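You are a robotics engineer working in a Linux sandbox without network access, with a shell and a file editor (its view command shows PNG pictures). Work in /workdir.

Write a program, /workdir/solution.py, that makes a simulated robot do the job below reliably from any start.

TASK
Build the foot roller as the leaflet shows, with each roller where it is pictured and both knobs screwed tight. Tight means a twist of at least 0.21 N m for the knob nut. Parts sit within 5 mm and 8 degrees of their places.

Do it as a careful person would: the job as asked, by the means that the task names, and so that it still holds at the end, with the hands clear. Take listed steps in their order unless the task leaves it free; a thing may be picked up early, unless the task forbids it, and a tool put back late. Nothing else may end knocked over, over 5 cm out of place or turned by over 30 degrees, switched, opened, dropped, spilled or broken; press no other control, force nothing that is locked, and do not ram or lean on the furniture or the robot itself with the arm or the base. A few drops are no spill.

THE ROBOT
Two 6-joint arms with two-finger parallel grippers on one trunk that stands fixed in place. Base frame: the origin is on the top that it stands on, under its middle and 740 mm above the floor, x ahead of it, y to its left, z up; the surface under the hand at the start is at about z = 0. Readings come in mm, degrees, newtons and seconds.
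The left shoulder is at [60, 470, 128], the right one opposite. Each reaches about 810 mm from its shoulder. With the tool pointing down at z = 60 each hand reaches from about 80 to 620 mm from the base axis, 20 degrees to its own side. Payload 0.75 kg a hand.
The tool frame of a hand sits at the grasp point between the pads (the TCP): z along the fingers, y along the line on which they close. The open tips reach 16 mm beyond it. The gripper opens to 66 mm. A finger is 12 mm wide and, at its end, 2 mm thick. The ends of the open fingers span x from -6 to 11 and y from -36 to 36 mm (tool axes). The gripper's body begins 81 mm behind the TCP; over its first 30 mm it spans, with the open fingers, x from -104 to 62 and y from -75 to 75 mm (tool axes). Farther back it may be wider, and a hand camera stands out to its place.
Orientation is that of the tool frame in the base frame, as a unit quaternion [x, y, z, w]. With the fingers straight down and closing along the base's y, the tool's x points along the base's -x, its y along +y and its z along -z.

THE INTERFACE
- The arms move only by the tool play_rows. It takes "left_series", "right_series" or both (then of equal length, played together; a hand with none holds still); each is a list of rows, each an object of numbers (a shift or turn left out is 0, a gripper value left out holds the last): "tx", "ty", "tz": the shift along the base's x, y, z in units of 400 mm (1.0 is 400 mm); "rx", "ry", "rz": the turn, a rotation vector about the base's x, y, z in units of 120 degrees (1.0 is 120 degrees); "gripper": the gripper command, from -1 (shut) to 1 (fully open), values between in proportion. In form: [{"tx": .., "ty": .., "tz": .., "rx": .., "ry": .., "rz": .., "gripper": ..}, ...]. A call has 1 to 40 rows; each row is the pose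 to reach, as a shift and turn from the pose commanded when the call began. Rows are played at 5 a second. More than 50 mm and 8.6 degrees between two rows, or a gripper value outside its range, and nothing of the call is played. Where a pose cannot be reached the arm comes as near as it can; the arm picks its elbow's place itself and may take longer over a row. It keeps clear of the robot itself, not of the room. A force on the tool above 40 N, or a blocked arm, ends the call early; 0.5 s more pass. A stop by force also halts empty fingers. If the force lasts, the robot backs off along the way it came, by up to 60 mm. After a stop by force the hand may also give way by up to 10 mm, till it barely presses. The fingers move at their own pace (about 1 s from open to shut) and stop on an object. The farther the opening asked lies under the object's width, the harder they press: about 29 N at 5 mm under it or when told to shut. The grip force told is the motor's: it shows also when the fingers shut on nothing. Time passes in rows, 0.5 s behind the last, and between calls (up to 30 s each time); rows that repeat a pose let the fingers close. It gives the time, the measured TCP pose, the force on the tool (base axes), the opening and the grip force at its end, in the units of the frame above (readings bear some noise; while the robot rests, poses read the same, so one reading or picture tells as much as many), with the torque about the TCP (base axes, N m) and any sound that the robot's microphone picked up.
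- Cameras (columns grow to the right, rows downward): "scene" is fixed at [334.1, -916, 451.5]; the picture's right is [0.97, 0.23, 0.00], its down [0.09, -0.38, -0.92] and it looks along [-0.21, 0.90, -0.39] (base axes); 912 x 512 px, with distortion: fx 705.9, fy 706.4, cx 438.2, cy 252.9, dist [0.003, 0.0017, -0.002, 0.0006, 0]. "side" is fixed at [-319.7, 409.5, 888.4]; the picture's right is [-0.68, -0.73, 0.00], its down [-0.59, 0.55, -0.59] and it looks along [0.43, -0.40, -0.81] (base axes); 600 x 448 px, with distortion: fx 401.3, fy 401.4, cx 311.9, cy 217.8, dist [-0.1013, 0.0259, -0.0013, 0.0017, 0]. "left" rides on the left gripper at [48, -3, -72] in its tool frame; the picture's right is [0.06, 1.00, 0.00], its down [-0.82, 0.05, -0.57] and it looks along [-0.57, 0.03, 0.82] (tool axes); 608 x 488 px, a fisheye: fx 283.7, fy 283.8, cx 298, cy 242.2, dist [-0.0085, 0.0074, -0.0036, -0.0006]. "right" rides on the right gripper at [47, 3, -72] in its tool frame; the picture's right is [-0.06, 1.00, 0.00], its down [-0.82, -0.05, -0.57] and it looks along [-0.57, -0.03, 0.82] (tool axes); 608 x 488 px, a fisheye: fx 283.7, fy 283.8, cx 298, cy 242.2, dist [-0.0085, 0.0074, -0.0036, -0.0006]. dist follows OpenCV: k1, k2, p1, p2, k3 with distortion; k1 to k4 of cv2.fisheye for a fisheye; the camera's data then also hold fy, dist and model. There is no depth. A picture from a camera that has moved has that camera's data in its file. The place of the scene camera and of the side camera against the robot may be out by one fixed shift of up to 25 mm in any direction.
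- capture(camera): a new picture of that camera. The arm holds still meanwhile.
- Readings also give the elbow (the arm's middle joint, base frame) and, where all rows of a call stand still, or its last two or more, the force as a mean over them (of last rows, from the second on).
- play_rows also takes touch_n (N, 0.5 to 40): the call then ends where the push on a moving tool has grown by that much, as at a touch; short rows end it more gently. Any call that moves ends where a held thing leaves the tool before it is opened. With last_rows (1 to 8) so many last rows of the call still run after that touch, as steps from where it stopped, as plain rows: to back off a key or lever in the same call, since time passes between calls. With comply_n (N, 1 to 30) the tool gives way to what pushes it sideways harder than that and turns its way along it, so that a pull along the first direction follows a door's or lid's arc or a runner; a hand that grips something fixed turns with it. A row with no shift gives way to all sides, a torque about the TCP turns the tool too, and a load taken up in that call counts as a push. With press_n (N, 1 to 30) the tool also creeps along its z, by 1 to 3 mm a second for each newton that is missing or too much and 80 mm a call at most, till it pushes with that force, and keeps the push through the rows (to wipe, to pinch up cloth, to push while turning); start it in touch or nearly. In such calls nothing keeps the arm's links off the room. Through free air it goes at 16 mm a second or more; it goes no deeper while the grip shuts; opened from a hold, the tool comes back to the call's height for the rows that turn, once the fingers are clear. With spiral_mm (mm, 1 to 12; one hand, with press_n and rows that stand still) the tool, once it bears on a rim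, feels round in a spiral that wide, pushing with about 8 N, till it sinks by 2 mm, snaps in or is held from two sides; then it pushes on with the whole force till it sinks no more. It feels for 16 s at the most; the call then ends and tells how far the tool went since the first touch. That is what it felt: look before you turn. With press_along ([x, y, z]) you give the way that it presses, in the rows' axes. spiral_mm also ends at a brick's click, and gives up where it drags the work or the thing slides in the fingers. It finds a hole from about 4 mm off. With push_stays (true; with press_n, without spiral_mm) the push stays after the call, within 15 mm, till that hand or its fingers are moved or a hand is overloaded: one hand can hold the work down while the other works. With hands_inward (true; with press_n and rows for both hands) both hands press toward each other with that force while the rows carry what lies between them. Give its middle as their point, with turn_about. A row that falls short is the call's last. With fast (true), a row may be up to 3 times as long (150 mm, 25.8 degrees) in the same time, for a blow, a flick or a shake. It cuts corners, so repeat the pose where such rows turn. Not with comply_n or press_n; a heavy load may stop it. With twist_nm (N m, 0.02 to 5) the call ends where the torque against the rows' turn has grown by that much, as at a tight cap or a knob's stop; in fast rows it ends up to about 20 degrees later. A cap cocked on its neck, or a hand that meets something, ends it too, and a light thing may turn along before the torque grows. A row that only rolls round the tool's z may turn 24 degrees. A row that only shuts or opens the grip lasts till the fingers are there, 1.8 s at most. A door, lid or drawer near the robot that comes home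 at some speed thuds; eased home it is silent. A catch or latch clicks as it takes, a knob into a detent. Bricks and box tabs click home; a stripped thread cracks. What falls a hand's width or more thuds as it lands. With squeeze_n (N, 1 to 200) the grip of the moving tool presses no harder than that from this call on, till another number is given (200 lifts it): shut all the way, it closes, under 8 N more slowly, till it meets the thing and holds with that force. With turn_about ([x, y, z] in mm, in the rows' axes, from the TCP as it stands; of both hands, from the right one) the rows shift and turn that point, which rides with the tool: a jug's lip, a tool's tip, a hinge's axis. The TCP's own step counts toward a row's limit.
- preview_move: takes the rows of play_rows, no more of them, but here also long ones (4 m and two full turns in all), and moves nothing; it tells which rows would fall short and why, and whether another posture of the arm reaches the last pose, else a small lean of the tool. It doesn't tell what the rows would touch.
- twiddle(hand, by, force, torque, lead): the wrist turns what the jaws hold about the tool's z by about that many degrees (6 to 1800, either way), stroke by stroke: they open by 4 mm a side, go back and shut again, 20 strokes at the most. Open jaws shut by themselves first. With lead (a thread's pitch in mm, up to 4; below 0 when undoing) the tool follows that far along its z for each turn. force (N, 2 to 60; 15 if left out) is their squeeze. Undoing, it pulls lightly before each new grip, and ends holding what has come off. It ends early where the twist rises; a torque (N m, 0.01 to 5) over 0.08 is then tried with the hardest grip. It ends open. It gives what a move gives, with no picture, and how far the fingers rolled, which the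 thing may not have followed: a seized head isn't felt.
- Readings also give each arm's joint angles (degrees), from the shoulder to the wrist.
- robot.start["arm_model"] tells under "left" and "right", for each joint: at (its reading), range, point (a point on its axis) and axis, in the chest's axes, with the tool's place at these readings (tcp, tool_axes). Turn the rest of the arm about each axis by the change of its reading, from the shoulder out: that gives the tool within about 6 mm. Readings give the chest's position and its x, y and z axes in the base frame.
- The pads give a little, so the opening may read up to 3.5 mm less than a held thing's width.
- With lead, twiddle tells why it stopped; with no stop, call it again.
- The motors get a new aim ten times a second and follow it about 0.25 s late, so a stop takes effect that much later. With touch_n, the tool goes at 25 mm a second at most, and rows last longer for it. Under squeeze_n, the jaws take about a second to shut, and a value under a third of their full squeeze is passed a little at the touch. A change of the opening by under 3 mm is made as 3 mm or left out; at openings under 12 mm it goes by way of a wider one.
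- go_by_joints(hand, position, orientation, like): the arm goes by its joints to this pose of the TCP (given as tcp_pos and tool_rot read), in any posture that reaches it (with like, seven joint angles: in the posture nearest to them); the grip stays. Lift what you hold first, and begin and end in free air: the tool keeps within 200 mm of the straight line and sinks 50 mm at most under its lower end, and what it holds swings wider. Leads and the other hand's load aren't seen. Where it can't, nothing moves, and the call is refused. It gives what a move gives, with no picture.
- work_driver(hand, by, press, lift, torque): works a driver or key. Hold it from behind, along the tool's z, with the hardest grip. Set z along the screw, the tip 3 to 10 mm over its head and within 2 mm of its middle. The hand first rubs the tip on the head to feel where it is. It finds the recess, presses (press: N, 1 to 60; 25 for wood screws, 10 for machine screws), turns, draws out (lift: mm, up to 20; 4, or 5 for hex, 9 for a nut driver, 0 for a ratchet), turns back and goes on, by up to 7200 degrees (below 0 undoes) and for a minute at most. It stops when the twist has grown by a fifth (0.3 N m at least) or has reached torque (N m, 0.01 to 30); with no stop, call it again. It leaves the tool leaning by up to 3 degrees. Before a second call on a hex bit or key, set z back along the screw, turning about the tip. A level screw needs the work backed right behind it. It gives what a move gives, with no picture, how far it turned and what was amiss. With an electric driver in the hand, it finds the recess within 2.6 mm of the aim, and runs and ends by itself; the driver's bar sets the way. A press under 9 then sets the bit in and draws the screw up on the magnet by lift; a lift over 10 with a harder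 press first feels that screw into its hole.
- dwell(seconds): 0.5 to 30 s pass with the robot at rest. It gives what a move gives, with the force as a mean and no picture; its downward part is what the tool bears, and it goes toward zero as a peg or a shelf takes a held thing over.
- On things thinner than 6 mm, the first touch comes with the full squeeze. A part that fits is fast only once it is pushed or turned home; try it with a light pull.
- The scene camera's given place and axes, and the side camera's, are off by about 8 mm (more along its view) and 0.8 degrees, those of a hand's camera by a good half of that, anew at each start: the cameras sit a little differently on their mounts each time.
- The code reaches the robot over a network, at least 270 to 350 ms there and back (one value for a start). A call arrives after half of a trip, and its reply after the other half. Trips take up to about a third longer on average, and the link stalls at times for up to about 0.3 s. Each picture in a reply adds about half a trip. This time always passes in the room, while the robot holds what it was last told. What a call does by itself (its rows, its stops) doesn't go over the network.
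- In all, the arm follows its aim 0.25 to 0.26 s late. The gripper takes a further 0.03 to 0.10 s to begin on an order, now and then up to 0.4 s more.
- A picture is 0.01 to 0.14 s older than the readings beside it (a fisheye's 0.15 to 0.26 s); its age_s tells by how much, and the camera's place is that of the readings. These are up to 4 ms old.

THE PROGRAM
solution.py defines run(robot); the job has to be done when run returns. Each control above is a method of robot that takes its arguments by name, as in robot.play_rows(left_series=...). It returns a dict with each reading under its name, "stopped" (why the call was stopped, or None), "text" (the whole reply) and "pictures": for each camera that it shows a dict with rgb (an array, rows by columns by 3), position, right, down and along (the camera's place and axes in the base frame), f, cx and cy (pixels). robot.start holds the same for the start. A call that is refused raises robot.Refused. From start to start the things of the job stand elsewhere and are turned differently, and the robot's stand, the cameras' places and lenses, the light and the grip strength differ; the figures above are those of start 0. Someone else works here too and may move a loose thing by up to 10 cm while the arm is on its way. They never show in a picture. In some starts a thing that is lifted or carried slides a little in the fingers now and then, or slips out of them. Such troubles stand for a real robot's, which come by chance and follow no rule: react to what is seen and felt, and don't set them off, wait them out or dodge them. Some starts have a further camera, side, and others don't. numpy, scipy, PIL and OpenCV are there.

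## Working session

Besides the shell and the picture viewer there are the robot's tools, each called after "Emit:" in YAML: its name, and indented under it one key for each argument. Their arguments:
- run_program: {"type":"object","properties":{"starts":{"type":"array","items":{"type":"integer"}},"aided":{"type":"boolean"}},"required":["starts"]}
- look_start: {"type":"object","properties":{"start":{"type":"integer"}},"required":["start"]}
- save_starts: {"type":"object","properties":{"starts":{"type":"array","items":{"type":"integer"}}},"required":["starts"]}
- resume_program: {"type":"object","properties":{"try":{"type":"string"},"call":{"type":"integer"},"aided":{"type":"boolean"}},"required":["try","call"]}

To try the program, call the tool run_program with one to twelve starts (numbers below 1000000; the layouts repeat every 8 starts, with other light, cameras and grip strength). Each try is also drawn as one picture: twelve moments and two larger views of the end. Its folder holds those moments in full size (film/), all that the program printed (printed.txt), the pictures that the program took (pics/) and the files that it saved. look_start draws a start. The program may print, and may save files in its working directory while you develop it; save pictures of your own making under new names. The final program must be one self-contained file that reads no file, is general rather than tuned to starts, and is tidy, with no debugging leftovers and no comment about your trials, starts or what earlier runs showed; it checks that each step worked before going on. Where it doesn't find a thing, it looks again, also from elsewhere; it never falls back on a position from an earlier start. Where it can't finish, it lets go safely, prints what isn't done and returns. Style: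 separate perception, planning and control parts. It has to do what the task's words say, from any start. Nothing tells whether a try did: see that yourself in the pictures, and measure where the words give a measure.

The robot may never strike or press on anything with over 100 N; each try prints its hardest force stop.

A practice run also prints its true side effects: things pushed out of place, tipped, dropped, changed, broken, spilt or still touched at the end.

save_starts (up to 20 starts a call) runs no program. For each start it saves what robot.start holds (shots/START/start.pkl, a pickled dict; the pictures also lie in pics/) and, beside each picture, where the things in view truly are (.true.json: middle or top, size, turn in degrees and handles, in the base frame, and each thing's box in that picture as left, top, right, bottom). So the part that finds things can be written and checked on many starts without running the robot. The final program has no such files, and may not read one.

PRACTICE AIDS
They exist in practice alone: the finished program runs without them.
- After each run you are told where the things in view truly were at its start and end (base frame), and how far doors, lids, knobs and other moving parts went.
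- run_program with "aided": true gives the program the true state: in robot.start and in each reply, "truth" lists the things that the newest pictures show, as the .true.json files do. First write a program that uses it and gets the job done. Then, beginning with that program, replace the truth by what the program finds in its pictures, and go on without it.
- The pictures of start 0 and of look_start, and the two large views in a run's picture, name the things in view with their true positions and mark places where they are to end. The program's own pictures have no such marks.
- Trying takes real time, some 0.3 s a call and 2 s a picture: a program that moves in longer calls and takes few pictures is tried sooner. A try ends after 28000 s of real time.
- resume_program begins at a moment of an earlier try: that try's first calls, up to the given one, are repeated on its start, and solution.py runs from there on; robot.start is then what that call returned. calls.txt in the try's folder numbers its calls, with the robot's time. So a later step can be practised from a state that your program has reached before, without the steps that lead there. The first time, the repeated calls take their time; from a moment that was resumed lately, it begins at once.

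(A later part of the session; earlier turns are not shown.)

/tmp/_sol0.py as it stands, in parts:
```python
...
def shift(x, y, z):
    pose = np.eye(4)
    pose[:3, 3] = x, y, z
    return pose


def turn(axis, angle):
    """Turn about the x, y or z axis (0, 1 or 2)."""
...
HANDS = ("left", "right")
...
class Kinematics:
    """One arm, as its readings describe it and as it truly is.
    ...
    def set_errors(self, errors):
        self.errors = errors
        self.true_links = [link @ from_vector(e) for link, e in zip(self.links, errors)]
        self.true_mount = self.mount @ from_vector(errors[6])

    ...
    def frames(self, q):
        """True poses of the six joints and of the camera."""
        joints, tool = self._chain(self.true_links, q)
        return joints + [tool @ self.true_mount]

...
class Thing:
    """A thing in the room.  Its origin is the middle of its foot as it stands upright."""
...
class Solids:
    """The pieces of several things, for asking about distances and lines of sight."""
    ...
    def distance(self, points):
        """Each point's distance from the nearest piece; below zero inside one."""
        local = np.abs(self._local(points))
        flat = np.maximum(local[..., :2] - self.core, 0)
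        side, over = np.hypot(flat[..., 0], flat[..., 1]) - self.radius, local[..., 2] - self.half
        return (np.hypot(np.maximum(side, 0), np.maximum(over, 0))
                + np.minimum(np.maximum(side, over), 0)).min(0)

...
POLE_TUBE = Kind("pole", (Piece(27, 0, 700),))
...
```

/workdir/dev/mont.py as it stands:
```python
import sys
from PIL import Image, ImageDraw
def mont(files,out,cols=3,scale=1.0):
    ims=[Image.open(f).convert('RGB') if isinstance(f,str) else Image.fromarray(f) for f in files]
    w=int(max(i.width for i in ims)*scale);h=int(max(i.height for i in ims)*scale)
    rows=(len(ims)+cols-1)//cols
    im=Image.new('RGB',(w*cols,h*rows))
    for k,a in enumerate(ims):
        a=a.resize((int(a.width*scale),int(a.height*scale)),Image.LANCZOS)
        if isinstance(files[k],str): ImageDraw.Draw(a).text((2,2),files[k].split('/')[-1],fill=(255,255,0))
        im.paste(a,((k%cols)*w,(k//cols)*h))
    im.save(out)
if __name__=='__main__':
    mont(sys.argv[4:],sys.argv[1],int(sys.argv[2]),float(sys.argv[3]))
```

```bash
cd /workdir; cat src/p_job.py
```

```text
# ======================================================================================
# Control: handling the parts
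# ======================================================================================

CLEAR_HEIGHT = 215.0


class Hands:
    """Looks for parts, picks them up and puts them down, with one arm on the move at a time."""

    def __init__(self, robot):
        self.kinematics = [make_kinematics(robot.start, hand) for hand in HANDS]
        self.arm, self.other = (Arm(robot, kinematics) for kinematics in self.kinematics)
        self.scene = Scene()

    def room(self, without=None):
        arm = self.arm
        things = [thing for thing in self.scene.things if thing not in (without, arm.load)]
        return Room(arm.kinematics, things, arm.opening, arm.load and arm.load.kind, arm.grip)

    def go(self, pose):
        room = self.room()
        goal = room.joints(pose)
        if goal is None:
            raise Trouble("a pose is out of reach")
        self.arm.travel(room.route(self.arm.q, goal))

    def rise(self, height, step=20.0):
        """Go straight up, as far as reach allows."""
        arm, room = self.arm, self.room()
        for way in np.arange(height, 2, -8):
            q = arm.kinematics.joints(raised(arm.pose, way))
            if q is not None and room.span(q) < LONGEST_SPAN + 5 and np.all((JOINT_LOW < q) & (q < JOINT_HIGH - 2)):
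                arm.move(raised(arm.pose, way), step, lead=1)
                return

    def park(self):
        self.go(survey_pose(self.arm.kinematics, *AT_REST))

    def use(self, hand):
        """Change over to this hand; the other one gets out of the way unless it steadies the frame."""
        if self.arm.hand != hand:
            if not self.arm.steadying:
                self.park()
            self.arm, self.other = self.other, self.arm
            self.scene.things = self.scene.beside(self.arm.body) + [self.other.body]

    def withdraw(self):
        """Lift the hands clear of the work; one that carries nothing opens first."""
        for arm in [self.arm] + [self.other] * self.other.steadying:
            self.use(arm.hand)
            if arm.load is None and arm.squeezing:
                arm.relax()
                arm.set_opening(min(arm.opening + 18, FULL_OPENING))
            arm.steadying = False
            self.rise(min(CLEAR_HEIGHT - arm.pose[2, 3], 40), 8)
            self.rise(ABOVE_ALL - arm.load.heights.min() if arm.load else CLEAR_HEIGHT - arm.pose[2, 3])

    @contextmanager
    def trying(self, pose):
        """If what follows fails, planning will prefer other tool poses to this one."""
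        try:
            yield
        except Trouble:
            self.scene.mishaps.append(pose)
            raise

    def survey(self):
        """Picture the table from many sides, calibrate the arms from that and find the things."""
        arms, views = (self.arm, self.other), []
        calibration = Calibration({arm.hand: arm.kinematics for arm in arms})

        def visit(arm, *spot):
            arm.travel([arm.q, arm.kinematics.joints(survey_pose(arm.kinematics, *spot))])

        for arm in arms:
            arm.travel([arm.q, arm.q - (0, max(285 - arm.pose[2, 3], 5) / 7, 0, 0, 0, 0)])
            visit(arm, *AT_REST)
        for variation in ((0, 0, 0, 0, 0, 0), (-20, -8, 15, 25, 4, 0), (10, -15, 5, -25, 8, 0)):
            for arm in arms:
                tools, pictures = [], []
                for spot in SURVEY:
                    visit(arm, *np.add(spot, variation))
                    tools.append(stated_tool(arm.reply, arm.hand))
                    pictures.append(arm.picture())
                visit(arm, *AT_REST)
                if not any(variation):
                    arm.kinematics.fit_mount(tools, [stated_camera(picture) for picture in pictures])
                for picture in pictures:
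                    views.append(View(picture, arm.kinematics, arm.opening))
                    calibration.add(views[-1])
            if calibration.solve():
                self.scene = Scene()
                self.scene.take_stock(views[-2 * len(SURVEY):])
                self.scene.things.append(self.other.body)
                if not self.scene.missing:
                    return
        if self.scene.missing[FRAME]:
            raise Trouble("the frame was not found")

    def search(self, near):
        """Look around a spot with the free hands, and on over the whole table while something is missing."""
        carrying = [arm.hand for arm in (self.arm, self.other) if arm.load]
        spots = [(kinematics.hand, number, survey_pose(kinematics, *spot)) for kinematics in self.kinematics
                 for number, spot in enumerate(SURVEY) if kinematics.hand not in carrying]
        spots.sort(key=lambda spot: norm(apply(spot[2], (-90, 0, 250)) - near * (1, 1, 0)))
        views = []
        for group in (spots[:5], spots[5:12], spots[12:]):
            for hand, _, pose in sorted(group, key=lambda spot: (spot[0] != self.arm.hand, spot[1])):
                self.use(hand)
                if self.arm.opening < FULL_OPENING - 4:
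                    self.arm.set_opening(FULL_OPENING)
                self.go(pose)
                views.append(self.arm.look())
            self.scene.review(views)
            if not self.scene.missing:
                break
        for hand in carrying:
            self.use(hand)

    def sight(self, thing, first):
        """Look at a thing that is to be gripped; it must still be about where it was."""
        scene, before, view = self.scene, thing.middle, self.arm.look()
        if first:
            scene.review([view])
        seen = thing in scene.things and scene.track(thing.carrier or thing, [view])
        if thing.carrier and thing.kind is not CHEEK:
            seen = scene.track_seated(thing, [view])
        if not seen:
            if not (thing.carrier and thing.kind is CHEEK):
                scene.things = scene.beside(thing)
            raise Trouble(f"the {thing.kind.name} is not where it was")
        if norm(thing.middle - before) > 10:
            raise Trouble(f"the {thing.kind.name} has been moved")

    def close_on(self, grasp):
        """Bring the fingers around a thing, looking at it on the way, and shut them."""
        self.use(grasp.hand)
        arm, thing = self.arm, grasp.thing
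        thing.pose = grasp.pose @ grasp.grip
        with self.trying(grasp.pose):
            arm.set_opening(grasp.opening)
            self.go(self.room(thing).highest(grasp.entry @ grasp.pose, max(200 - grasp.pose[2, 3], 80)))
            self.sight(thing, first=True)
            over = thing.crown + 30 - grasp.pose[2, 3] + NUT.height * (thing.kind is CHEEK)
            arm.move(grasp.entry @ raised(thing.pose @ inv(grasp.grip), over), rest=2)
            self.sight(thing, first=False)
            pose = thing.pose @ inv(grasp.grip)
            arm.settle(grasp.entry @ raised(pose, over), across=1.6, height=5, tilt=1.2, spin=1.5, tries=3)
            arm.move(grasp.entry @ raised(pose, 1.5), 9, lead=1)
            if grasp.entry[:3, 3].any():
                arm.move(pose, 4, lead=1)
            arm.settle(pose, across=1.1, height=1.8 if thing.upright else 1.0, tilt=1.2, spin=1.5, tries=4)
            miss = apply(inv(arm.pose), pose[:3, 3])
            if norm(miss) < 7 + 0.4 * norm(grasp.entry[:3, 3]):
                arm.set_opening(0)
            if not arm.squeezing or abs(arm.opening - thing.kind.width) > 4.5:
                arm.set_opening(grasp.opening)
                raise Trouble(f"the {thing.kind.name} was not gripped")
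        return shift(miss[0], 0, miss[2]) @ grasp.grip

    def pick(self, grasp):
        grip = self.close_on(grasp)
        arm, thing = self.arm, grasp.thing
        arm.load, arm.grip, thing.carrier = thing, grip, arm.body
        arm.move(grasp.entry @ raised(arm.pose, 32), 6, lead=1)
        self.rise((ABOVE_ALL if thing.upright else 70) - thing.heights.min())
        self.check_grip(arm.look())

    def check_grip(self, view):
        self.scene.track_held(self.arm.load, view)
        self.arm.grip = inv(view.tool) @ self.arm.load.pose

    def release(self, margin=10.0):
        """Let go of the held part and lift the fingers off it."""
        arm, thing = self.arm, self.arm.load
        arm.relax()
        arm.load = thing.carrier = None
        arm.set_opening(thing.kind.width + margin)
        self.rise(max(thing.crown + 22 - arm.pose[2, 3], 15), 8)

    def put_down(self, goal):
        """Set the held part on a free spot of the table."""
        arm, thing = self.arm, self.arm.load
        choice = choose_put_down(arm.kinematics, self.scene, thing, arm.grip, goal)
        if choice.cost == np.inf:
            raise Trouble(f"there is no room to put the {thing.kind.name} down")
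        spot = choice.pose @ inv(set_down_pose(thing.kind, arm.grip))
        self.scene.mishaps.append(choice.pose)
        self.go(raised(choice.pose, 45))
        self.check_grip(arm.look())
        pose = spot @ set_down_pose(thing.kind, arm.grip)
        arm.move(raised(pose, 9), 9)
        arm.settle(raised(pose, 7), across=4, height=3, tilt=0.5, tries=4)
        arm.move(raised(pose, -0.5), 1.5, lead=1, touching=True)
        self.release(18)
        thing.pose = shift(*(thing.core - Thing(thing.kind, pose @ arm.grip).core)[:2], 0) @ pose @ arm.grip

    def relay(self, parts, goal):
        """Set one of these parts down anew, handier for its goal; False if none can be taken."""
        grasp = choose_relay(self.kinematics, self.scene, parts, goal)
        if grasp.cost < np.inf:
            self.pick(grasp)
            self.put_down(goal)
        return grasp.cost < np.inf


# ======================================================================================
# Control: the assembly
# ======================================================================================

ATTEMPTS = 8
NUDGES = ((0, 0), (0, 0), (0, 2.5), (0, -2.5), (2.5, 0), (-2.5, 0))
MOST_STROKES = 30
TIGHT = 0.5  # N m as read; the joint's friction leaves about twice the 0.21 that is asked for


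class Builder(Hands):
    """Fills the leaflet's places one by one."""

    def __init__(self, robot):
        super().__init__(robot)
        self.places = leaflet_places()

    def axle_of(self, place):
        return next(p.part for p in self.places if p.kind is AXLE and p.foot[:2] == place.foot[:2])

    def level(self, part):
        """Height of a part's foot over the frame's."""
        return part.foot[2] - self.scene.frame.foot[2]

    def spot(self, place):
        return place.pose(self.scene.frame, 0)[:3, 3]

    def target(self, place, spin, height, nudge=(0, 0)):
        """The tool's pose that has the held part in line with its place, at this height."""
        pose = place.pose(self.scene.frame, height, spin)
        if place.kind in ROLLERS:
            axle = self.axle_of(place)
            pose[:3, 3] = axle.foot + axle.axis * (height - SOCKET_FLOOR)
        return shift(*nudge, 0) @ pose @ inv(self.arm.grip)

    def measure_frame(self, view):
        """Measure the held part and the frame; True if the frame is about where it was."""
        frame, before = self.scene.frame, self.scene.frame.pose
        if self.arm.load:
            self.check_grip(view)
        seen = self.scene.track(frame, [view]) or self.scene.relocate(frame, [view])
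        return seen and norm(difference(before, frame.pose)) < 10

    def fetch(self, place):
        """Pick up a part for this place, first standing it up or passing it on if need be."""
        for _ in range(5):
            grasp = choose_fetch(self.kinematics, self.scene, place)
            if grasp.cost < np.inf:
                self.pick(grasp)
                return
            parts, goal = self.scene.unused(place.kind), self.spot(place)
            if not (self.relay(parts, goal) or self.relay(self.scene.crowding(parts), goal)):
                break
        raise Trouble(f"no {place.kind.name} can be fetched")

    def approach(self, place):
        """Carry the held part to where the camera sees its place, and measure both."""
        arm, scene = self.arm, self.scene
        for _ in range(3):
            delivery = choose_delivery(arm.kinematics, scene, place, arm.grip, arm.load)
            if delivery.cost == np.inf:
                raise Trouble(f"the place of the {place.name} cannot be reached with this grip")
            room = self.room()
            hover = hover_pose(room, delivery.pose, place.kind)
            with self.trying(delivery.pose):
                if place.kind is AXLE and norm(difference(arm.pose, hover) * (1, 1, 0, 1, 1, 1)) > 15:
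                    self.go(room.highest(hover, 115))
                    if not self.measure_frame(arm.look()):
                        continue
                    hover = hover_pose(room, self.target(place, delivery.spin, BOARD_TOP), AXLE)
                    arm.move(hover, 18, rest=2)
                else:
                    self.go(hover)
            view = arm.look()
            if not self.measure_frame(view):
                scene.mishaps.append(delivery.pose)
                continue
            if place.kind in ROLLERS:
                scene.track_seated(self.axle_of(place), [view])
            if norm(difference(self.target(place, delivery.spin, HANDLING[place.kind].mouth), delivery.pose)) < 9:
                return delivery
        raise Trouble("the frame was not seen clearly")

    def line_up(self, place, spin, nudge):
        """Bring the held part just over the mouth of its place."""
        arm, height = self.arm, HANDLING[place.kind].mouth + 7
        if place.kind is not AXLE:
            arm.move(self.target(place, spin, max(self.level(arm.load) - 15, height + 5), nudge), 15)
        for _ in range(4):
            goal = self.target(place, spin, height, nudge)
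            if norm(difference(arm.pose, goal)) > 4:
                arm.move(goal, 8)
            arm.settle(goal, arm.grip[:3, 3], height=2, spin=0.35 if place.kind is CHEEK else 3)
            if arm.pushing:
                self.rise(15, 6)
            self.check_grip(arm.look())
            miss = (self.target(place, spin, height, nudge) @ arm.grip)[:3, 3] - arm.load.foot
            if norm(miss[:2]) < 1.3 and abs(miss[2]) < 4:
                return

    def insert(self, place):
        """Bring the held part down into or onto its place; it is still held afterward."""
        arm, mouth = self.arm, HANDLING[place.kind].mouth
        for nudge in NUDGES:
            delivery = self.approach(place)
            self.line_up(place, delivery.spin, nudge)
            depth = min(mouth - delivery.height + 0.5, 13)
            arm.move(self.target(place, delivery.spin, mouth - depth, nudge), 3, lead=1, touching=True)
            if self.level(arm.load) < mouth - 0.45 * depth:
                if self.level(arm.load) > delivery.height + 1.5:
                    arm.move(self.target(place, delivery.spin, delivery.height, nudge), 6, touching=True)
                self.check_grip(arm.look())
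                if self.level(arm.load) < mouth - 0.5 * depth and angle_between(arm.load.axis, UP) < 5:
                    return
            arm.relax()
            self.rise(mouth + 25 - self.level(arm.load), 6)
        self.scene.mishaps.append(delivery.pose)
        raise Trouble(f"the {place.name} does not go into place")

    def inspect(self, place):
        """Look whether a part sits at this place: from where the hand is, then from either side."""
        scene = self.scene
        for pose in itertools.chain([None], side_views(self.room(), scene.frame, place)):
            if pose is not None:
                self.go(pose)
            view = self.arm.look()
            place.part = scene.find_on(scene.frame, place.kind, place.foot, [view])
            self.measure_frame(view)
            if place.part:
                return

    def bring(self, place):
        """Fetch a part, set it at its place and see that it sits there."""
        if self.arm.load is None:
            for nut in hemmed_in(self.kinematics, self.scene, self.places) if place.kind is not NUT else ():
                self.relay([nut], nut.foot)
            self.fetch(place)
        self.insert(place)
        self.scene.things.remove(self.arm.load)
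        self.release()
        self.rise(CLEAR_HEIGHT - 10 - self.arm.pose[2, 3])
        self.inspect(place)
        if place.part is None:
            raise Trouble(f"the {place.name} is not seen at its place")

    def tighten(self, place):
        """Screw a nut down with one hand while the other keeps the frame from turning."""
        nut = place.part
        steady, grasp = choose_tightening(self.kinematics, self.scene, place)
        if grasp.cost == np.inf:
            raise Trouble(f"the {place.name} cannot be reached for turning")
        nut.pose = grasp.pose @ grasp.grip
        self.close_on(steady)
        self.arm.steadying = True
        self.close_on(replace(grasp, pose=nut.pose @ inv(grasp.grip)))
        with self.trying(grasp.pose):
            self.turn_home(nut.pose @ inv(grasp.grip), grasp.opening)
        self.arm.relax()
        self.arm.set_opening(grasp.opening)
        self.rise(25, 8)
        seen = self.scene.track_seated(nut, [self.arm.look()])
        self.withdraw()
        if not seen or self.level(nut) > CHEEK_TOP + 3.5:
            raise Trouble(f"the {place.name} is not seen to sit on the cheek")

    def turn_home(self, start, opening):
        """Turn the gripped nut stroke by stroke, and by small steps once it bears, till it is tight."""
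        arm, home = self.arm, self.arm.q[5]
        lowest = self.scene.frame.foot[2] + CHEEK_TOP + HANDLING[NUT].hold + 1
        for stroke in range(MOST_STROKES):
            if stroke % 6 == 0 and start[2, 3] > lowest + 2:
                arm.move(raised(arm.pose, -1.0), 1, lead=1, touching=True)
            arm.roll(home + STROKE, 15, twist_nm=0.12)
            while arm.q[5] < home + STROKE - 6 and arm.twist < TIGHT:
                arm.roll(max(arm.aim[5], arm.q[5]) + 4, 2)
            if abs(arm.opening - NUT.width) > 4.5:
                raise Trouble("the knob nut is no longer between the fingers")
            if arm.twist >= TIGHT:
                return
            arm.set_opening(opening)
            arm.roll(home, 22)
            goal = raised(start, max(-stroke / 3, lowest - start[2, 3]))
            arm.settle(goal, across=1.8, height=2.5, tilt=1.5, tries=2)
            arm.set_opening(0)
        raise Trouble("the knob nut does not come tight")

    def recover(self, place, attempt):
        """Get clear, and look how things stand before the next attempt."""
        near = self.arm.pose[:3, 3]
        for arm in (self.arm, self.other):
            self.scene.things = [t for t in self.scene.things if t.carrier is not arm.body or t is arm.load]
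        if place.part not in self.scene.things:
            place.part = None
        self.withdraw()
        if not place.part and self.scene.missing[place.kind] and norm((near - self.spot(place))[:2]) < 50:
            self.inspect(place)
        self.search(near)
        if self.arm.load and attempt % 2 == 0:
            self.put_down(self.spot(place))

    def complete(self, place):
        for attempt in range(ATTEMPTS):
            try:
                if attempt:
                    self.recover(place, attempt)
                if place.part is None:
                    self.bring(place)
                if place.kind is NUT:
                    self.tighten(place)
                place.done = True
                return
            except Trouble as trouble:
                print(f"{place.name}: {trouble}")

    def build(self):
        self.survey()
        for place in self.places:
            self.complete(place)
            if not place.done and place.kind is not NUT:
                return

    def finish(self):
        """Put down what is still held and take the hands away."""
        for arm in (self.arm, self.other):
            if arm is self.arm or arm.load:
                self.use(arm.hand)
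                self.withdraw()
                if self.arm.load:
                    self.put_down(self.arm.pose[:3, 3])
        self.park()


def run(robot):
    builder = Builder(robot)
    for step in (builder.build, builder.finish):
        try:
            step()
        except Trouble as trouble:
            print(f"Stopped: {trouble}")
    undone = [place.name for place in builder.places if not place.done]
    print("Not done: " + ", ".join(undone) if undone else "The foot roller is built and both knobs are tight.")
```

```bash
cd /workdir; ls runs/017_start17 | head -20; ls runs/017_start17/film | head -30; cat dev/wrap.py; cat dev/sum.sh; cat dev/resume.py; cat dev/build.py
```

```text
cal.pkl
calls.txt
film
film.png
out.txt
pics
printed.txt
solution.py
00_0s.png
01_53s.png
02_93s.png
03_167s.png
04_263s.png
05_409s.png
06_570s.png
07_787s.png
08_972s.png
09_1198s.png
10_1402s.png
11_1678s.png
import pickle,time,functools,traceback
np.set_printoptions(precision=1,suppress=True,linewidth=200,floatmode='fixed')
OUT=open('out.txt','w'); G={'n':0,'t':0,'truth':None,'B':None}; FITS=[]; STATES={}; MOVES=[]
def say(*a): print(f"#{G['n']} {G['t']:.0f}s",*a,file=OUT,flush=True)
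class Proxy:
    def __init__(s,r): s.r=r; s.start=r.start; s.Refused=r.Refused
    def __getattr__(s,k):
        f=getattr(s.r,k)
        def g(**a):
            G['B'] and hasattr(G['B'],'places') and _state(G['B']); G['n']+=1; x=f(**a); G['t']=x.get('time_s',G['t']); G['truth']=x.get('truth') or G['truth']
            extra=[l for l in x['text'].split('\n') if l and not l.startswith(('time_s','left_','right_','chest','left joints','right joints'))]
            if k!='capture' and (extra or x.get('stopped')): say('   ',k,'|'.join(extra)[:400])
            return x
        return g
def vec(p): return np.r_[p[:3,3],heading(p[:3,0]),angle_between(p[:3,2],UP)]
def terr(t):
    c=[x for x in G['truth'] or [] if x['name'].endswith(t.kind.name)]
    if not c: return ''
    x=min(c,key=lambda x:norm(x['centre']-t.middle)); return f"err{t.middle-x['centre']} ttilt {x['tilt']} tyaw {x['yaw']:.0f}"
def hook(cls,name,after=None,before=None):
    f=getattr(cls,name)
    @functools.wraps(f)
    def g(s,*a,**k):
        b=before(s,*a,**k) if before else None
        r=f(s,*a,**k)
        if after: after(s,r,b,*a,**k)
        return r
    setattr(cls,name,g)
_fit=fit
def fit(*a,**k):
    r=_fit(*a,**k); G['fit']=r; G.setdefault('fits',[]).append(r); return r
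def dump(sc): return [(t.kind.name,t.pose,t.carrier.kind.name if t.carrier else None) for t in sc.things]
def rec(tag):
    def before(s,t,vs,*a,**k): G['fits']=[]; return t.pose,dump(s)
    def after(s,r,b,t,vs,*a,**k):
        vs=vs if isinstance(vs,list) else [vs]; f=next((x for x in G['fits'] if np.allclose(x.pose,t.pose)),max(G['fits'],key=lambda x:x.support,default=Fit(t.pose)))
        FITS.append(dict(tag=tag,n=G['n'],kind=t.kind.name,before=b[0],scene=b[1],pose=t.pose,views=[(getattr(v,'n',None),v.hand,v.opening) for v in vs],ok=r,support=f.support,truth=G['truth']))
        say('  ',tag,t.kind.name,'ok' if r else 'FAIL',f'{f.support:.2f}/{f.count}',vec(t.pose),'d',difference(b[0],f.pose)[:3],terr(t))
    return dict(before=before,after=after)
for n in('track','track_seated','track_held','relocate'): hook(Scene,n,**rec(n))
hook(Scene,'review',before=lambda s,v:list(s.things),after=lambda s,r,b,v:[say('  LOSE',t.kind.name,vec(t.pose)) for t in b if t not in s.things])
hook(Scene,'take_stock',before=lambda s,*a,**k:len(s.things),after=lambda s,r,b,*a,**k:say('  STOCK',[(t.kind.name,vec(t.pose),terr(t)) for t in s.things[b:]] if b else len(s.things),'missing',[k.name for k in +s.missing]))
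def _look(s,v,b): v.n=G['n']; G.setdefault('views',{})[v.n]=(v.hand,v.opening)
hook(Arm,'look',after=_look)
def _settle(s,r,b,goal,point=(0,0,0),**k):
    if G['n']>b or not r: say('   settle',r,G['n']-b,apply(goal,point)-apply(s.pose,point),difference(s.pose,goal)[3:],'F',s.force)
hook(Arm,'settle',before=lambda s,*a,**k:G['n'],after=_settle)
def _move(s,r,b,goal,*a,**k):
    if k.get('touching') or s.pushing: say('   move miss',difference(goal,s.pose),'F',s.force,'foot',s.load.foot if s.load else '', 'PUSH' if s.pushing and not k.get('touching') else '')
hook(Arm,'move',after=_move)
hook(Arm,'play',before=lambda s,*a,**k:(s.q.copy(),s.aim.copy()),after=lambda s,r,b,aims,*a,**k:MOVES.append((G['n'],s.hand,b[0],b[1],np.array(aims),s.q.copy(),s.force,s.load.kind.name if s.load else None,s.opening,G['t'])))
hook(Arm,'set_opening',after=lambda s,r,b,o,**k:o==0 and not G.get('turning') and say('   grip',s.opening,s.reply[s.hand+'_finger_force']))
hook(Arm,'roll',after=lambda s,r,b,a,st,**k:st<20 and say(f'   roll q6 {s.q[5]:.1f} aim {s.aim[5]:.1f} twist {s.twist:.2f} open {s.opening} F',s.force,s.pose[:3,3]))
hook(Builder,'turn_home',before=lambda s,*a:G.__setitem__('turning',1),after=lambda s,*a:(G.__setitem__('turning',0),say(f' TIGHT {s.arm.twist:.2f}')))
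hook(Hands,'close_on',before=lambda s,g,*a,**k:say(' close_on',g.thing.kind.name,g.hand,vec(g.pose),f'cost {g.cost:.1f}'))
hook(Hands,'put_down',before=lambda s,g:say(' PUT_DOWN'))
hook(Hands,'search',before=lambda s,g:say(' SEARCH',g))
hook(Builder,'line_up',before=lambda s,p,sp,n:say(' line_up',sp,n))
hook(Builder,'complete',before=lambda s,p:say('FILL',p.name))
def _state(s):
    STATES[G['n']]=dict(things=dump(s.scene),done=[p.done for p in s.places],hand=s.arm.hand,arms={a.hand:dict(aim=a.aim.copy(),grip=a.grip,squeezing=a.squeezing,steadying=a.steadying) for a in (s.arm,s.other)},load=[a.hand for a in (s.arm,s.other) if a.load],extra=dict(laid_out=s.scene.laid_out,mishaps=list(s.scene.mishaps)))
_ti=Trouble.__init__
def _t(s,*a): say('TROUBLE',*a); _ti(s,*a)
Trouble.__init__=_t
hook(Builder,'__init__',before=lambda s,r:G.__setitem__('B',s))
_run=run
def run(robot):
    try: _run(Proxy(robot)); say('END',sum(p.done for p in G['B'].places),'cpu',round(time.process_time()))
    except SystemExit: pass
    except BaseException: say('CRASH',traceback.format_exc()); raise
    finally:
        K={k.hand:k for k in G['B'].kinematics}; _state(G['B'])
        pickle.dump(dict(err={h:K[h].errors for h in HANDS},mount={h:K[h].mount for h in HANDS},bias={h:K[h].camera_bias for h in HANDS},sh={h:K[h].shoulder for h in HANDS},fits=FITS,states=STATES,moves=MOVES,views=G.get('views')),open('cal.pkl','wb'))
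for r in /workdir/runs/$1*; do echo "== $(basename $r)"; grep -h "TROUBLE\|CRASH\|Error\|END\|TIGHT\|LOSE\|heard\|FAIL\|PUT_DOWN\|PUSH\|STOCK \[(" $r/out.txt | cut -c1-${2:-170} | head -${3:-14}; done
"""python3 resume.py RUN CALL [extra.py ...] : builds a solution.py that goes on from that state"""
import sys,pickle,base64,build
run,call=sys.argv[1],int(sys.argv[2])
c=pickle.load(open(f'/workdir/runs/{run}/cal.pkl','rb'))
blob=base64.b64encode(pickle.dumps(dict({k:c[k] for k in('err','mount','bias','sh')},state=c['states'][call],n=call))).decode()
s=build.source('wrap.py')+f"\nRES=pickle.loads(__import__('base64').b64decode('{blob}'))\n"+'''
KINDS={k.name:k for k in (*KIT,LEAFLET,GRIPPER)}
def make_kinematics(start,h):
    k=Kinematics(h,RES['sh'][h]); k.mount=RES['mount'][h]; k.camera_bias=RES['bias'][h]; k.set_errors(RES['err'][h]); return k
def _restore(s):
    st=RES['state']; D=[d for d in st['things'] if d[0]!='gripper']; T=[Thing(KINDS[k],p) for k,p,_ in D]
    if s.arm.hand!=st['hand']: s.arm,s.other=s.other,s.arm
    for a in (s.arm,s.other): vars(a).update(st['arms'][a.hand])
    s.scene.things=T+[s.other.body]; vars(s.scene).update(st['extra'])
    for t,(_,_,c) in zip(T,D):
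        t.carrier=next((x for x in T if x.kind.name==c),None)
        if c=='gripper':
            a=next((a for a in (s.arm,s.other) if a.hand in st['load']),None)
            if a: a.load,t.carrier=t,a.body
            else: s.scene.things.remove(t)
    for p,d in zip(s.places,st['done']):
        p.done=d
        p.part=next((t for t in T if t.kind is p.kind and t.carrier is s.scene.frame and norm(t.foot-p.pose(s.scene.frame,p.foot[2])[:3,3])<12),None)
Builder.survey=_restore
_c=Builder.complete
Builder.complete=lambda s,p:None if p.done else _c(s,p)
_P=Proxy.__init__
def _p(s,r):
    _P(s,r); G['n']=RES['n']; s.start=s.dwell(seconds=0.5)
Proxy.__init__=_p
'''+''.join('\n'+open(f).read() for f in sys.argv[3:])
compile(s,'s','exec'); open('/workdir/solution.py','w').write(s)
import glob,sys,os
def source(extra=None,upto='z'):
    s=''.join(open(f).read() for f in sorted(glob.glob('/workdir/src/*.py')) if os.path.basename(f)[0]<=upto)
    return s+('\n\n'+open(extra).read() if extra else '')
if __name__=='__main__':
    s=source(*sys.argv[1:]).rstrip()+'\n'; compile(s,'s','exec'); open('/workdir/solution.py','w').write(s)
```

```bash
cd /workdir; ls pics | tail -12; grep -n "not gripped" -B28 -A6 runs/017_start17/out.txt | cut -c1-200
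```

```text
123-#226 487s  close_on knobbed roller right [  96.3 -114.6   21.5  -90.0  168.0] cost 2.6
124-#230 500s    track knobbed roller ok 0.80/67 [  95.7 -115.1    0.4   90.0    0.0] d [-0.6 -0.4 -0.0] err[ 1.7  2.9 -0.1] ttilt 0 tyaw -103
125-#232 503s    track knobbed roller ok 0.72/198 [  96.2 -114.4    0.2   90.0    0.0] d [ 0.6  0.6 -0.2] err[ 2.2  3.6 -0.3] ttilt 0 tyaw -103
126-#234 507s    settle True 1 [-0.7  0.1 -0.7] [-0.3 -0.3 -0.0] F [0.2 0.0 1.0]
127-#235 509s    grip 36.8 33.0
128-#238 515s    track_held knobbed roller ok 0.75/186 [  92.2 -117.2  185.6   91.3    0.8] d [-0.6  0.1  1.2] err[2.4 3.9 0.1] ttilt 1 tyaw -102
129-#240 519s    track_held knobbed roller ok 0.71/186 [201.3  -6.3 183.0  93.1   0.4] d [ 0.1  0.0 -0.2] err[ 2.3  3.8 -0.5] ttilt 0 tyaw -100
130-#240 519s    track frame ok 0.76/197 [191.1  19.3   0.2 -87.2   0.0] d [ 0.0 -0.2  0.0] err[ 2.1  3.3 -0.3] ttilt 0 tyaw -87
131-#240 519s    track_seated axle ok 0.73/65 [202.3 -32.0   5.2 -87.2   0.2] d [ 0.0  0.0 -0.0] err[2.5 3.2 0.2] ttilt 0 tyaw -85
132-#240 519s  line_up 180.0 (0, 0)
133-#243 524s    settle True 1 [0.2 0.1 1.4] [0.2 0.0 0.1] F [0.0 0.6 0.6]
134-#244 524s    track_held knobbed roller ok 0.75/185 [202.4 -31.6 146.7  92.6   0.1] d [-0.1  0.1 -0.0] err[2.4 3.5 0.2] ttilt 0 tyaw -100
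135-#245 528s    move miss [ 0.5 -0.0 -1.5  0.0  0.0 -0.0] F [-0.2  0.7  0.7] foot [203.2 -31.6 126.6] 
136-#246 532s    move miss [-0.9  0.4 -0.6 -0.2 -0.0 -0.2] F [0.9 0.7 1.8] foot [201.6 -31.4  76.6] 
137-#247 532s    track_held knobbed roller ok 0.67/126 [201.6 -31.2  76.5  92.6   1.0] d [0.0 0.2 0.0] err[ 2.6  3.5 -0.0] ttilt 0 tyaw -100
138-#252 540s    track_seated knobbed roller ok 0.68/51 [202.3 -32.0  20.2 -87.2   0.0] d [0.4 0.2 0.0] err[ 1.3  3.0 -0.3] ttilt 0 tyaw -100
139-#252 540s    track frame ok 0.71/481 [191.0  19.5   0.2 -87.1   0.0] d [-0.1  0.2  0.0] err[ 2.0  3.5 -0.3] ttilt 0 tyaw -87
140-#252 540s FILL knobbed roller of step 4
141-#252 540s  close_on knobbed roller left [   0.1 -145.7   21.7   90.0  158.0] cost 3.5
142-#256 556s    track knobbed roller ok 0.72/78 [   0.0 -146.1    0.7  -90.0    0.0] d [-0.1 -0.5 -0.0] err[2.0 2.9 0.2] ttilt 0 tyaw -118
143-#257 560s     play_rows the left forearm leant on something, up to 7 N
144-#258 560s    track knobbed roller ok 0.75/191 [   0.9 -145.6    0.1  -90.0    0.0] d [ 0.8  0.5 -0.5] err[ 2.9  3.4 -0.4] ttilt 0 tyaw -118
145-#259 561s     play_rows left hand out of reach, approached as far as the arm can: row 1 (row 1: the arm would meet the robot's body; short by 6.0 mm and 1.0 degrees)|the left forearm leant on some
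146-#259 561s    settle False 1 [-6.1  1.2 -4.6] [ 0.4 -0.1 -0.7] F [0.3 2.6 0.3]
147-#260 562s     play_rows left hand out of reach, approached as far as the arm can: row 3 (row 3: the arm would meet the robot's body; short by 4.0 mm and 0.0 degrees)|the left forearm leant on some
148-#261 564s     play_rows left hand out of reach, approached as far as the arm can: row 1 (row 1: the arm would meet the robot's body; short by 35.0 mm and 2.0 degrees)|the left forearm leant on som
149-#261 564s    settle False 1 [ -6.7   2.2 -38.8] [ 0.6 -0.2 -0.8] F [-0.4  1.1  2.0]
150-#262 565s     play_rows the left forearm leant on something, up to 6 N
151:#262 565s TROUBLE the knobbed roller was not gripped
152-#263 567s     play_rows the left forearm leant on something, up to 7 N
153-#264 570s  SEARCH [   7.5 -147.8   59.6]
154-#277 607s  close_on knobbed roller right [ 147.1 -237.7   21.3 -105.0  158.0] cost 3.4
155-#280 614s    track knobbed roller ok 0.81/71 [ 147.0 -238.1    0.3   75.0    0.0] d [-0.1 -0.4 -0.0] err[ 2.0  2.9 -0.2] ttilt 0 tyaw -78
156-#282 618s    track knobbed roller ok 0.74/201 [ 147.3 -237.7    0.3   75.0    0.0] d [0.3 0.4 0.0] err[ 2.3  3.3 -0.2] ttilt 0 tyaw -78
157-#284 622s    settle True 1 [0.1 0.4 1.5] [ 0.2 -0.2 -0.1] F [0.0 0.0 1.9]
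```

```bash
cd /workdir; for r in runs/017*; do echo "== $r"; grep -h "play_rows" $r/out.txt | sed 's/^#[0-9]* [0-9]*s *//' | sed 's/[0-9.]\+/N/g' | cut -c1-170 | sort | uniq -c | sort -rn | head -8; done; echo; grep -l "leant" runs/*/out.txt; cat runs/017_start17/printed.txt | head -30
```

```text
== runs/017_start16
      2 play_rows stopped in row N (right hand): the torque grew by the amount asked; the commanded pose is now the measured one
      1 play_rows stopped in row N (left hand): the torque grew by the amount asked; the commanded pose is now the measured one
== runs/017_start17
      3 play_rows the left forearm leant on something, up to N N
      3 play_rows left hand out of reach, approached as far as the arm can: row N (row N: the arm would meet the robot's body; short by N mm and N degrees)|the left forearm leant
      2 play_rows stopped in row N (right hand): the torque grew by the amount asked; the commanded pose is now the measured one
      2 play_rows stopped in row N (left hand): the torque grew by the amount asked; the commanded pose is now the measured one
== runs/017_start18
      2 play_rows stopped in row N (right hand): the torque grew by the amount asked; the commanded pose is now the measured one
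      2 play_rows stopped in row N (left hand): the torque grew by the amount asked; the commanded pose is now the measured one
== runs/017_start19
      1 play_rows stopped in row N (right hand): the torque grew by the amount asked; the commanded pose is now the measured one
      1 play_rows stopped in row N (left hand): the torque grew by the amount asked; the commanded pose is now the measured one
== runs/017_start20
      2 play_rows stopped in row N (right hand): the torque grew by the amount asked; the commanded pose is now the measured one
      2 play_rows stopped in row N (left hand): the torque grew by the amount asked; the commanded pose is now the measured one
== runs/017_start21
      2 play_rows stopped in row N (right hand): the torque grew by the amount asked; the commanded pose is now the measured one
      1 play_rows stopped in row N (left hand): the torque grew by the amount asked; the commanded pose is now the measured one
      1 play_rows stopped in row N (left hand): the held thing left the tool; the commanded pose is now the measured one
== runs/017_start22
      1 play_rows stopped in row N (right hand): the torque grew by the amount asked; the commanded pose is now the measured one
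      1 play_rows stopped in row N (left hand): the torque grew by the amount asked; the commanded pose is now the measured one
== runs/017_start23
      2 play_rows stopped in row N (right hand): the torque grew by the amount asked; the commanded pose is now the measured one
      2 play_rows stopped in row N (left hand): the torque grew by the amount asked; the commanded pose is now the measured one
      1 play_rows stopped in row N (right hand): the held thing left the tool; the commanded pose is now the measured one

runs/017_start17/out.txt
knobbed roller of step 4: the knobbed roller was not gripped
right knob nut: the knob nut is not where it was
The foot roller is built and both knobs are tight.
```

View /workdir/runs/017_start17/film.png

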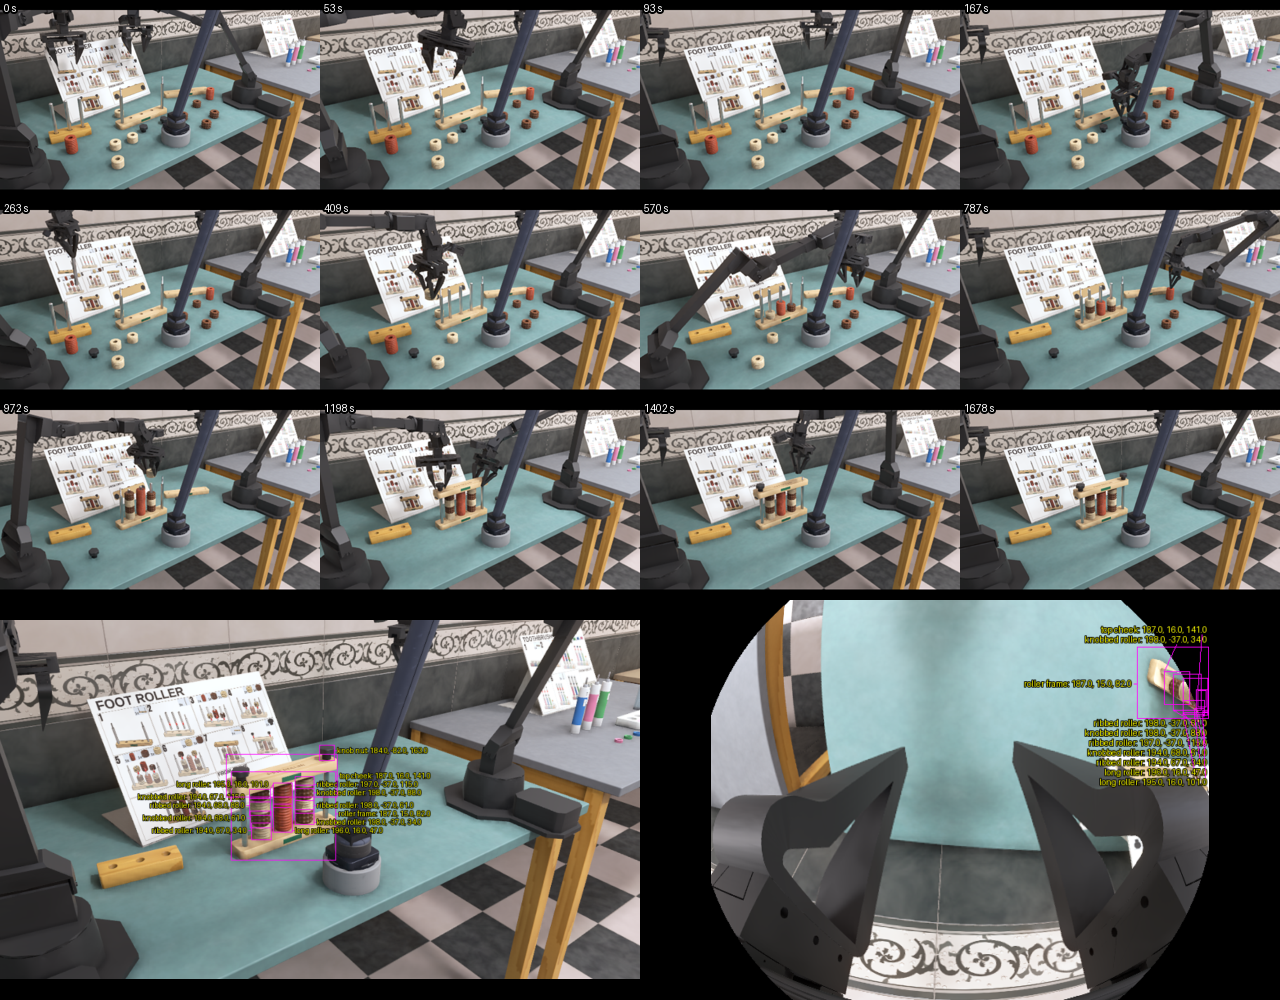

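```bash
cd /workdir/dev; cat S.py; python3 - <<'E'
from S import *
import pickle,glob
def kin(c,h):
    k=Kinematics(h,c['sh'][h]); k.mount=c['mount'][h]; k.set_errors(c['err'][h]); return k
tube=Solids([Thing(POLE_TUBE, shift(0, 0, 90) @ turn(1, -20))])
for r in sorted(glob.glob('/workdir/runs/017*')):
    c=pickle.load(open(r+'/cal.pkl','rb'))
    K={h:kin(c,h) for h in HANDS}
    res=[]
    for m in c['moves']:
        k=K[m[1]]
        best=(1e9,)
        for q in list(m[4])+[m[5]]:
            f=k.frames(q); pts=np.linspace(f[2][:3,3],f[4][:3,3],31)
            d=tube.distance(pts)
            if d.min()<best[0]: best=(d.min(),d.argmin()*10)
        f=k.frames(m[5]); pts=np.linspace(f[2][:3,3],f[4][:3,3],31); d=tube.distance(pts)
        res.append((round(best[0],1),best[1],m[0],m[1],round(d.min(),1),d.argmin()*10))
    print(r[-7:],[tuple(map(str,x)) for x in sorted(res)[:(9 if r.endswith('17') else 3)]])
E
```

```text
import os
os.environ['OMP_NUM_THREADS']=os.environ['OPENBLAS_NUM_THREADS']='1'
import build,pickle,json,time,sys,glob
_f=f'/tmp/_sol{os.getpid()%4}.py'
open(_f,'w').write(build.source())
exec(compile(build.source(),_f,'exec'))
from mont import mont
np.set_printoptions(precision=2,suppress=True,linewidth=200)
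cv2.setNumThreads(1)
def load_pic(f):
    p=json.load(open(f[:-4]+'.json')); p['rgb']=cv2.imread(f)[...,::-1].copy(); return p
def kin(st):
    start=pickle.load(open(f'/workdir/shots/{st}/start.pkl','rb')); K={h:make_kinematics(start,h) for h in HANDS}
    for h,e in pickle.load(open(f'/workdir/dev/err{st}.pkl','rb')).items(): K[h].set_errors(e)
    return K
def load_view(f,K,opening=66):
    h='left' if 'left' in f else 'right'; return View(load_pic(f),K[h],opening)
def rect(v,o,ex,ey,w,h,px=450,tick=5,title=''):
    s=px/w; a,b=np.meshgrid(np.arange(int(w*s))/s-w/2,h/2-np.arange(int(h*s))/s)
    u=v.project(np.array(o)+a[...,None]*ex+b[...,None]*ey).astype(np.float32)
    im=cv2.remap(v.rgb,u[...,0],u[...,1],cv2.INTER_CUBIC); g=im.copy()
    for t in np.arange(-int(w/2/tick),int(w/2/tick)+1)*tick:
        x=int(round((t+w/2)*s)); cv2.line(g,(x,0),(x,im.shape[0]),(255,0,255) if t==0 else (0,0,255))
        for i in(g,im): cv2.putText(i,str(t),(x-8,10),0,.35,(255,255,0))
    for t in np.arange(-int(h/2/tick),int(h/2/tick)+1)*tick:
        y=int(round((h/2-t)*s)); cv2.line(g,(0,y),(im.shape[1],y),(255,0,255) if t==0 else (0,0,255))
        for i in(g,im): cv2.putText(i,str(t),(0,y+4),0,.35,(255,255,0))
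    im=cv2.addWeighted(im,.75,g,.25,0); cv2.putText(im,title,(30,30),0,.5,(255,255,255)); return im
def top(v,o,w,h=None,yaw=0,**k):
    T=turn(2,yaw); return rect(v,o,T[:3,0],T[:3,1],w,h or w,**k)
def side(v,o,w,h=None,**k):
    return rect(v,o,unit(np.cross(np.array(o)-v.eye,UP)),UP,w,h or w,**k)
def survey(d):
    c=pickle.load(open(d+'/cal.pkl','rb')); K={h:Kinematics(h,c["sh"][h]) for h in HANDS}
    for h in HANDS: K[h].mount=c["mount"][h]; K[h].camera_bias=c.get("bias",{}).get(h,np.zeros(3))
    for h in HANDS: K[h].set_errors(c['err'][h])
    V=[load_view(f,K) for f in sorted(glob.glob(d+'/pics/*.png')) if '/000_' not in f][:24]
    return K,V,c
RUNS=[f'/workdir/runs/009_start{s}' for s in (0,2,3,12,13,14,15)]
def truths(st):
    th={}
    for f in glob.glob(f'/workdir/shots/{st%8}/pics/*.true.json'):
        for t in json.load(open(f))['things']: th[(t['name'],tuple(t['centre']))]=t
    return list(th.values())
KIND={k.name:k for k in (AXLE,NUT,RIBBED,KNOBBED,LONG,CHEEK)}; KIND['roller frame']=FRAME
def draw(v,things,others=(),px=380,pad=12,at=None,rad=None,title=''):
    E=[Edges(t,v,Solids([o for o in others if o is not t]) if [o for o in others if o is not t] else None,np.eye(4),np.zeros(6),0) for t in things]
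    E=[e for e in E if e.count]
    U=np.concatenate([e.pixels for e in E]) if E else np.array([[60.,0],[548,488]])
    c=(U.max(0)+U.min(0))/2 if at is None else v.project(at); r=rad or (U.max(0)-U.min(0)).max()/2+pad; s=px/(2*r)
    M=np.array([[s,0,px/2-s*c[0]],[0,s,px/2-s*c[1]]]); im=cv2.warpAffine(v.rgb,M,(px,px),flags=cv2.INTER_CUBIC)
    for e in E:
        g=(e.worth*np.exp(-.25*(e.places/e.blur[:,None])**2)).max(1)
        for u,k in zip(e.pixels,g): cv2.circle(im,((u-c)*s+px/2).round().astype(int),1,(0,0,255) if k>.35 else (255,0,0),-1)
    cv2.putText(im,title,(3,12),0,.42,(0,0,0),3); cv2.putText(im,title,(3,12),0,.42,(255,255,0)); return im
def vec(p): return np.r_[p[:3,3],heading(p[:3,0]),angle_between(p[:3,2],UP)]
def near_views(V,p,n):
    V=[v for v in V if sample(v.free,v.project(p)[None])[0]]
    return sorted(V,key=lambda v:norm(v.eye-p))[:n]

KINDS={k.name:k for k in (AXLE,NUT,RIBBED,KNOBBED,LONG,CHEEK,FRAME,RACK,LEAFLET,GRIPPER)}
class Run:
    def __init__(s,d):
        s.d=d=d if d.startswith('/') else '/workdir/runs/'+d; s.c=c=pickle.load(open(d+'/cal.pkl','rb'))
        s.K={}
        for h in HANDS:
            k=s.K[h]=Kinematics(h,c['sh'][h]); k.mount=c['mount'][h]; k.camera_bias=c.get('bias',{}).get(h,np.zeros(3)); k.set_errors(c['err'][h])
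        fs=sorted([f for f in glob.glob(d+'/pics/*.png') if '/000_' not in f],key=lambda f:int(os.path.basename(f).split('_')[0]))
        s.files=dict(zip(sorted(c['views']),fs[len(fs)-len(c['views']):] if len(fs)>len(c['views']) else fs)); s.fits=c['fits']
    def view(s,n):
        h,o=s.c['views'][n]; v=View(load_pic(s.files[n]),s.K[h],o); v.n=n; return v
    def things(s,dump):
        T=[Thing(KINDS[k],p) for k,p,_ in dump]
        for t,(_,_,c) in zip(T,dump): t.carrier=next((x for x in T if x.kind.name==c),None)
        return T
    def scene(s,dump):
        sc=Scene(); sc.things=s.things(dump); sc.laid_out=[t.foot[:2] for t in sc.things if t.kind in KIT]; return sc
def terr(t,truth):
    c=[x for x in truth or [] if x['name'].endswith(t.kind.name)]
    return min((t.middle-x['centre'] for x in c),key=norm,default=None)
LAY=['013_start0','013_start1','009_start2','013_start3','009_start12','013_start5','009_start14','009_start15']
def layout(k):
    d=LAY[k]; c=pickle.load(open(f'/workdir/runs/{d}/cal.pkl','rb')); K={h:Kinematics(h,c["sh"][h]) for h in HANDS}
    for h in HANDS: K[h].mount=c["mount"][h]; K[h].set_errors(c['err'][h])
    dump,hull=pickle.load(open(f'/workdir/dev/scenes/scene_{d}.pkl','rb')); sc=Scene(); sc.things=Run.things(None,dump); sc.laid_out=list(np.reshape(hull,(-1,2))); return K,sc
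start16 [('52.7', '240', '375', 'right', '52.7', '240'), ('53.0', '240', '374', 'right', '53.0', '240'), ('53.5', '240', '373', 'right', '53.5', '240')]
start17 [('27.6', '240', '260', 'left', '43.1', '240'), ('28.1', '240', '261', 'left', '43.1', '240'), ('37.9', '240', '259', 'left', '43.0', '240'), ('39.5', '240', '257', 'left', '43.1', '240'), ('40.6', '240', '262', 'left', '42.9', '240'), ('49.6', '240', '263', 'left', '49.6', '240'), ('60.0', '250', '264', 'left', '71.7', '220'), ('67.6', '230', '255', 'left', '67.6', '230'), ('69.2', '220', '265', 'left', '69.2', '220')]
start18 [('146.4', '300', '159', 'right', '147.3', '300'), ('147.3', '300', '160', 'right', '147.3', '300'), ('148.1', '300', '156', 'right', '148.1', '300')]
start19 [('130.3', '300', '588', 'right', '130.3', '300'), ('130.3', '300', '589', 'right', '130.7', '300'), ('130.6', '300', '587', 'right', '130.6', '300')]
start20 [('94.5', '280', '246', 'left', '94.5', '280'), ('94.6', '280', '245', 'left', '94.6', '280'), ('96.3', '280', '244', 'left', '96.3', '280')]
start21 [('138.9', '300', '262', 'right', '138.9', '300'), ('139.0', '300', '263', 'right', '139.0', '300'), ('142.2', '300', '264', 'right', '144.6', '300')]
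start22 [('106.3', '270', '222', 'left', '106.3', '270'), ('106.4', '270', '221', 'left', '106.4', '270'), ('106.4', '270', '223', 'left', '106.4', '270')]
start23 [('71.7', '270', '253', 'left', '71.7', '270'), ('72.4', '270', '252', 'left', '72.4', '270'), ('73.3', '270', '251', 'left', '73.3', '270')]
```

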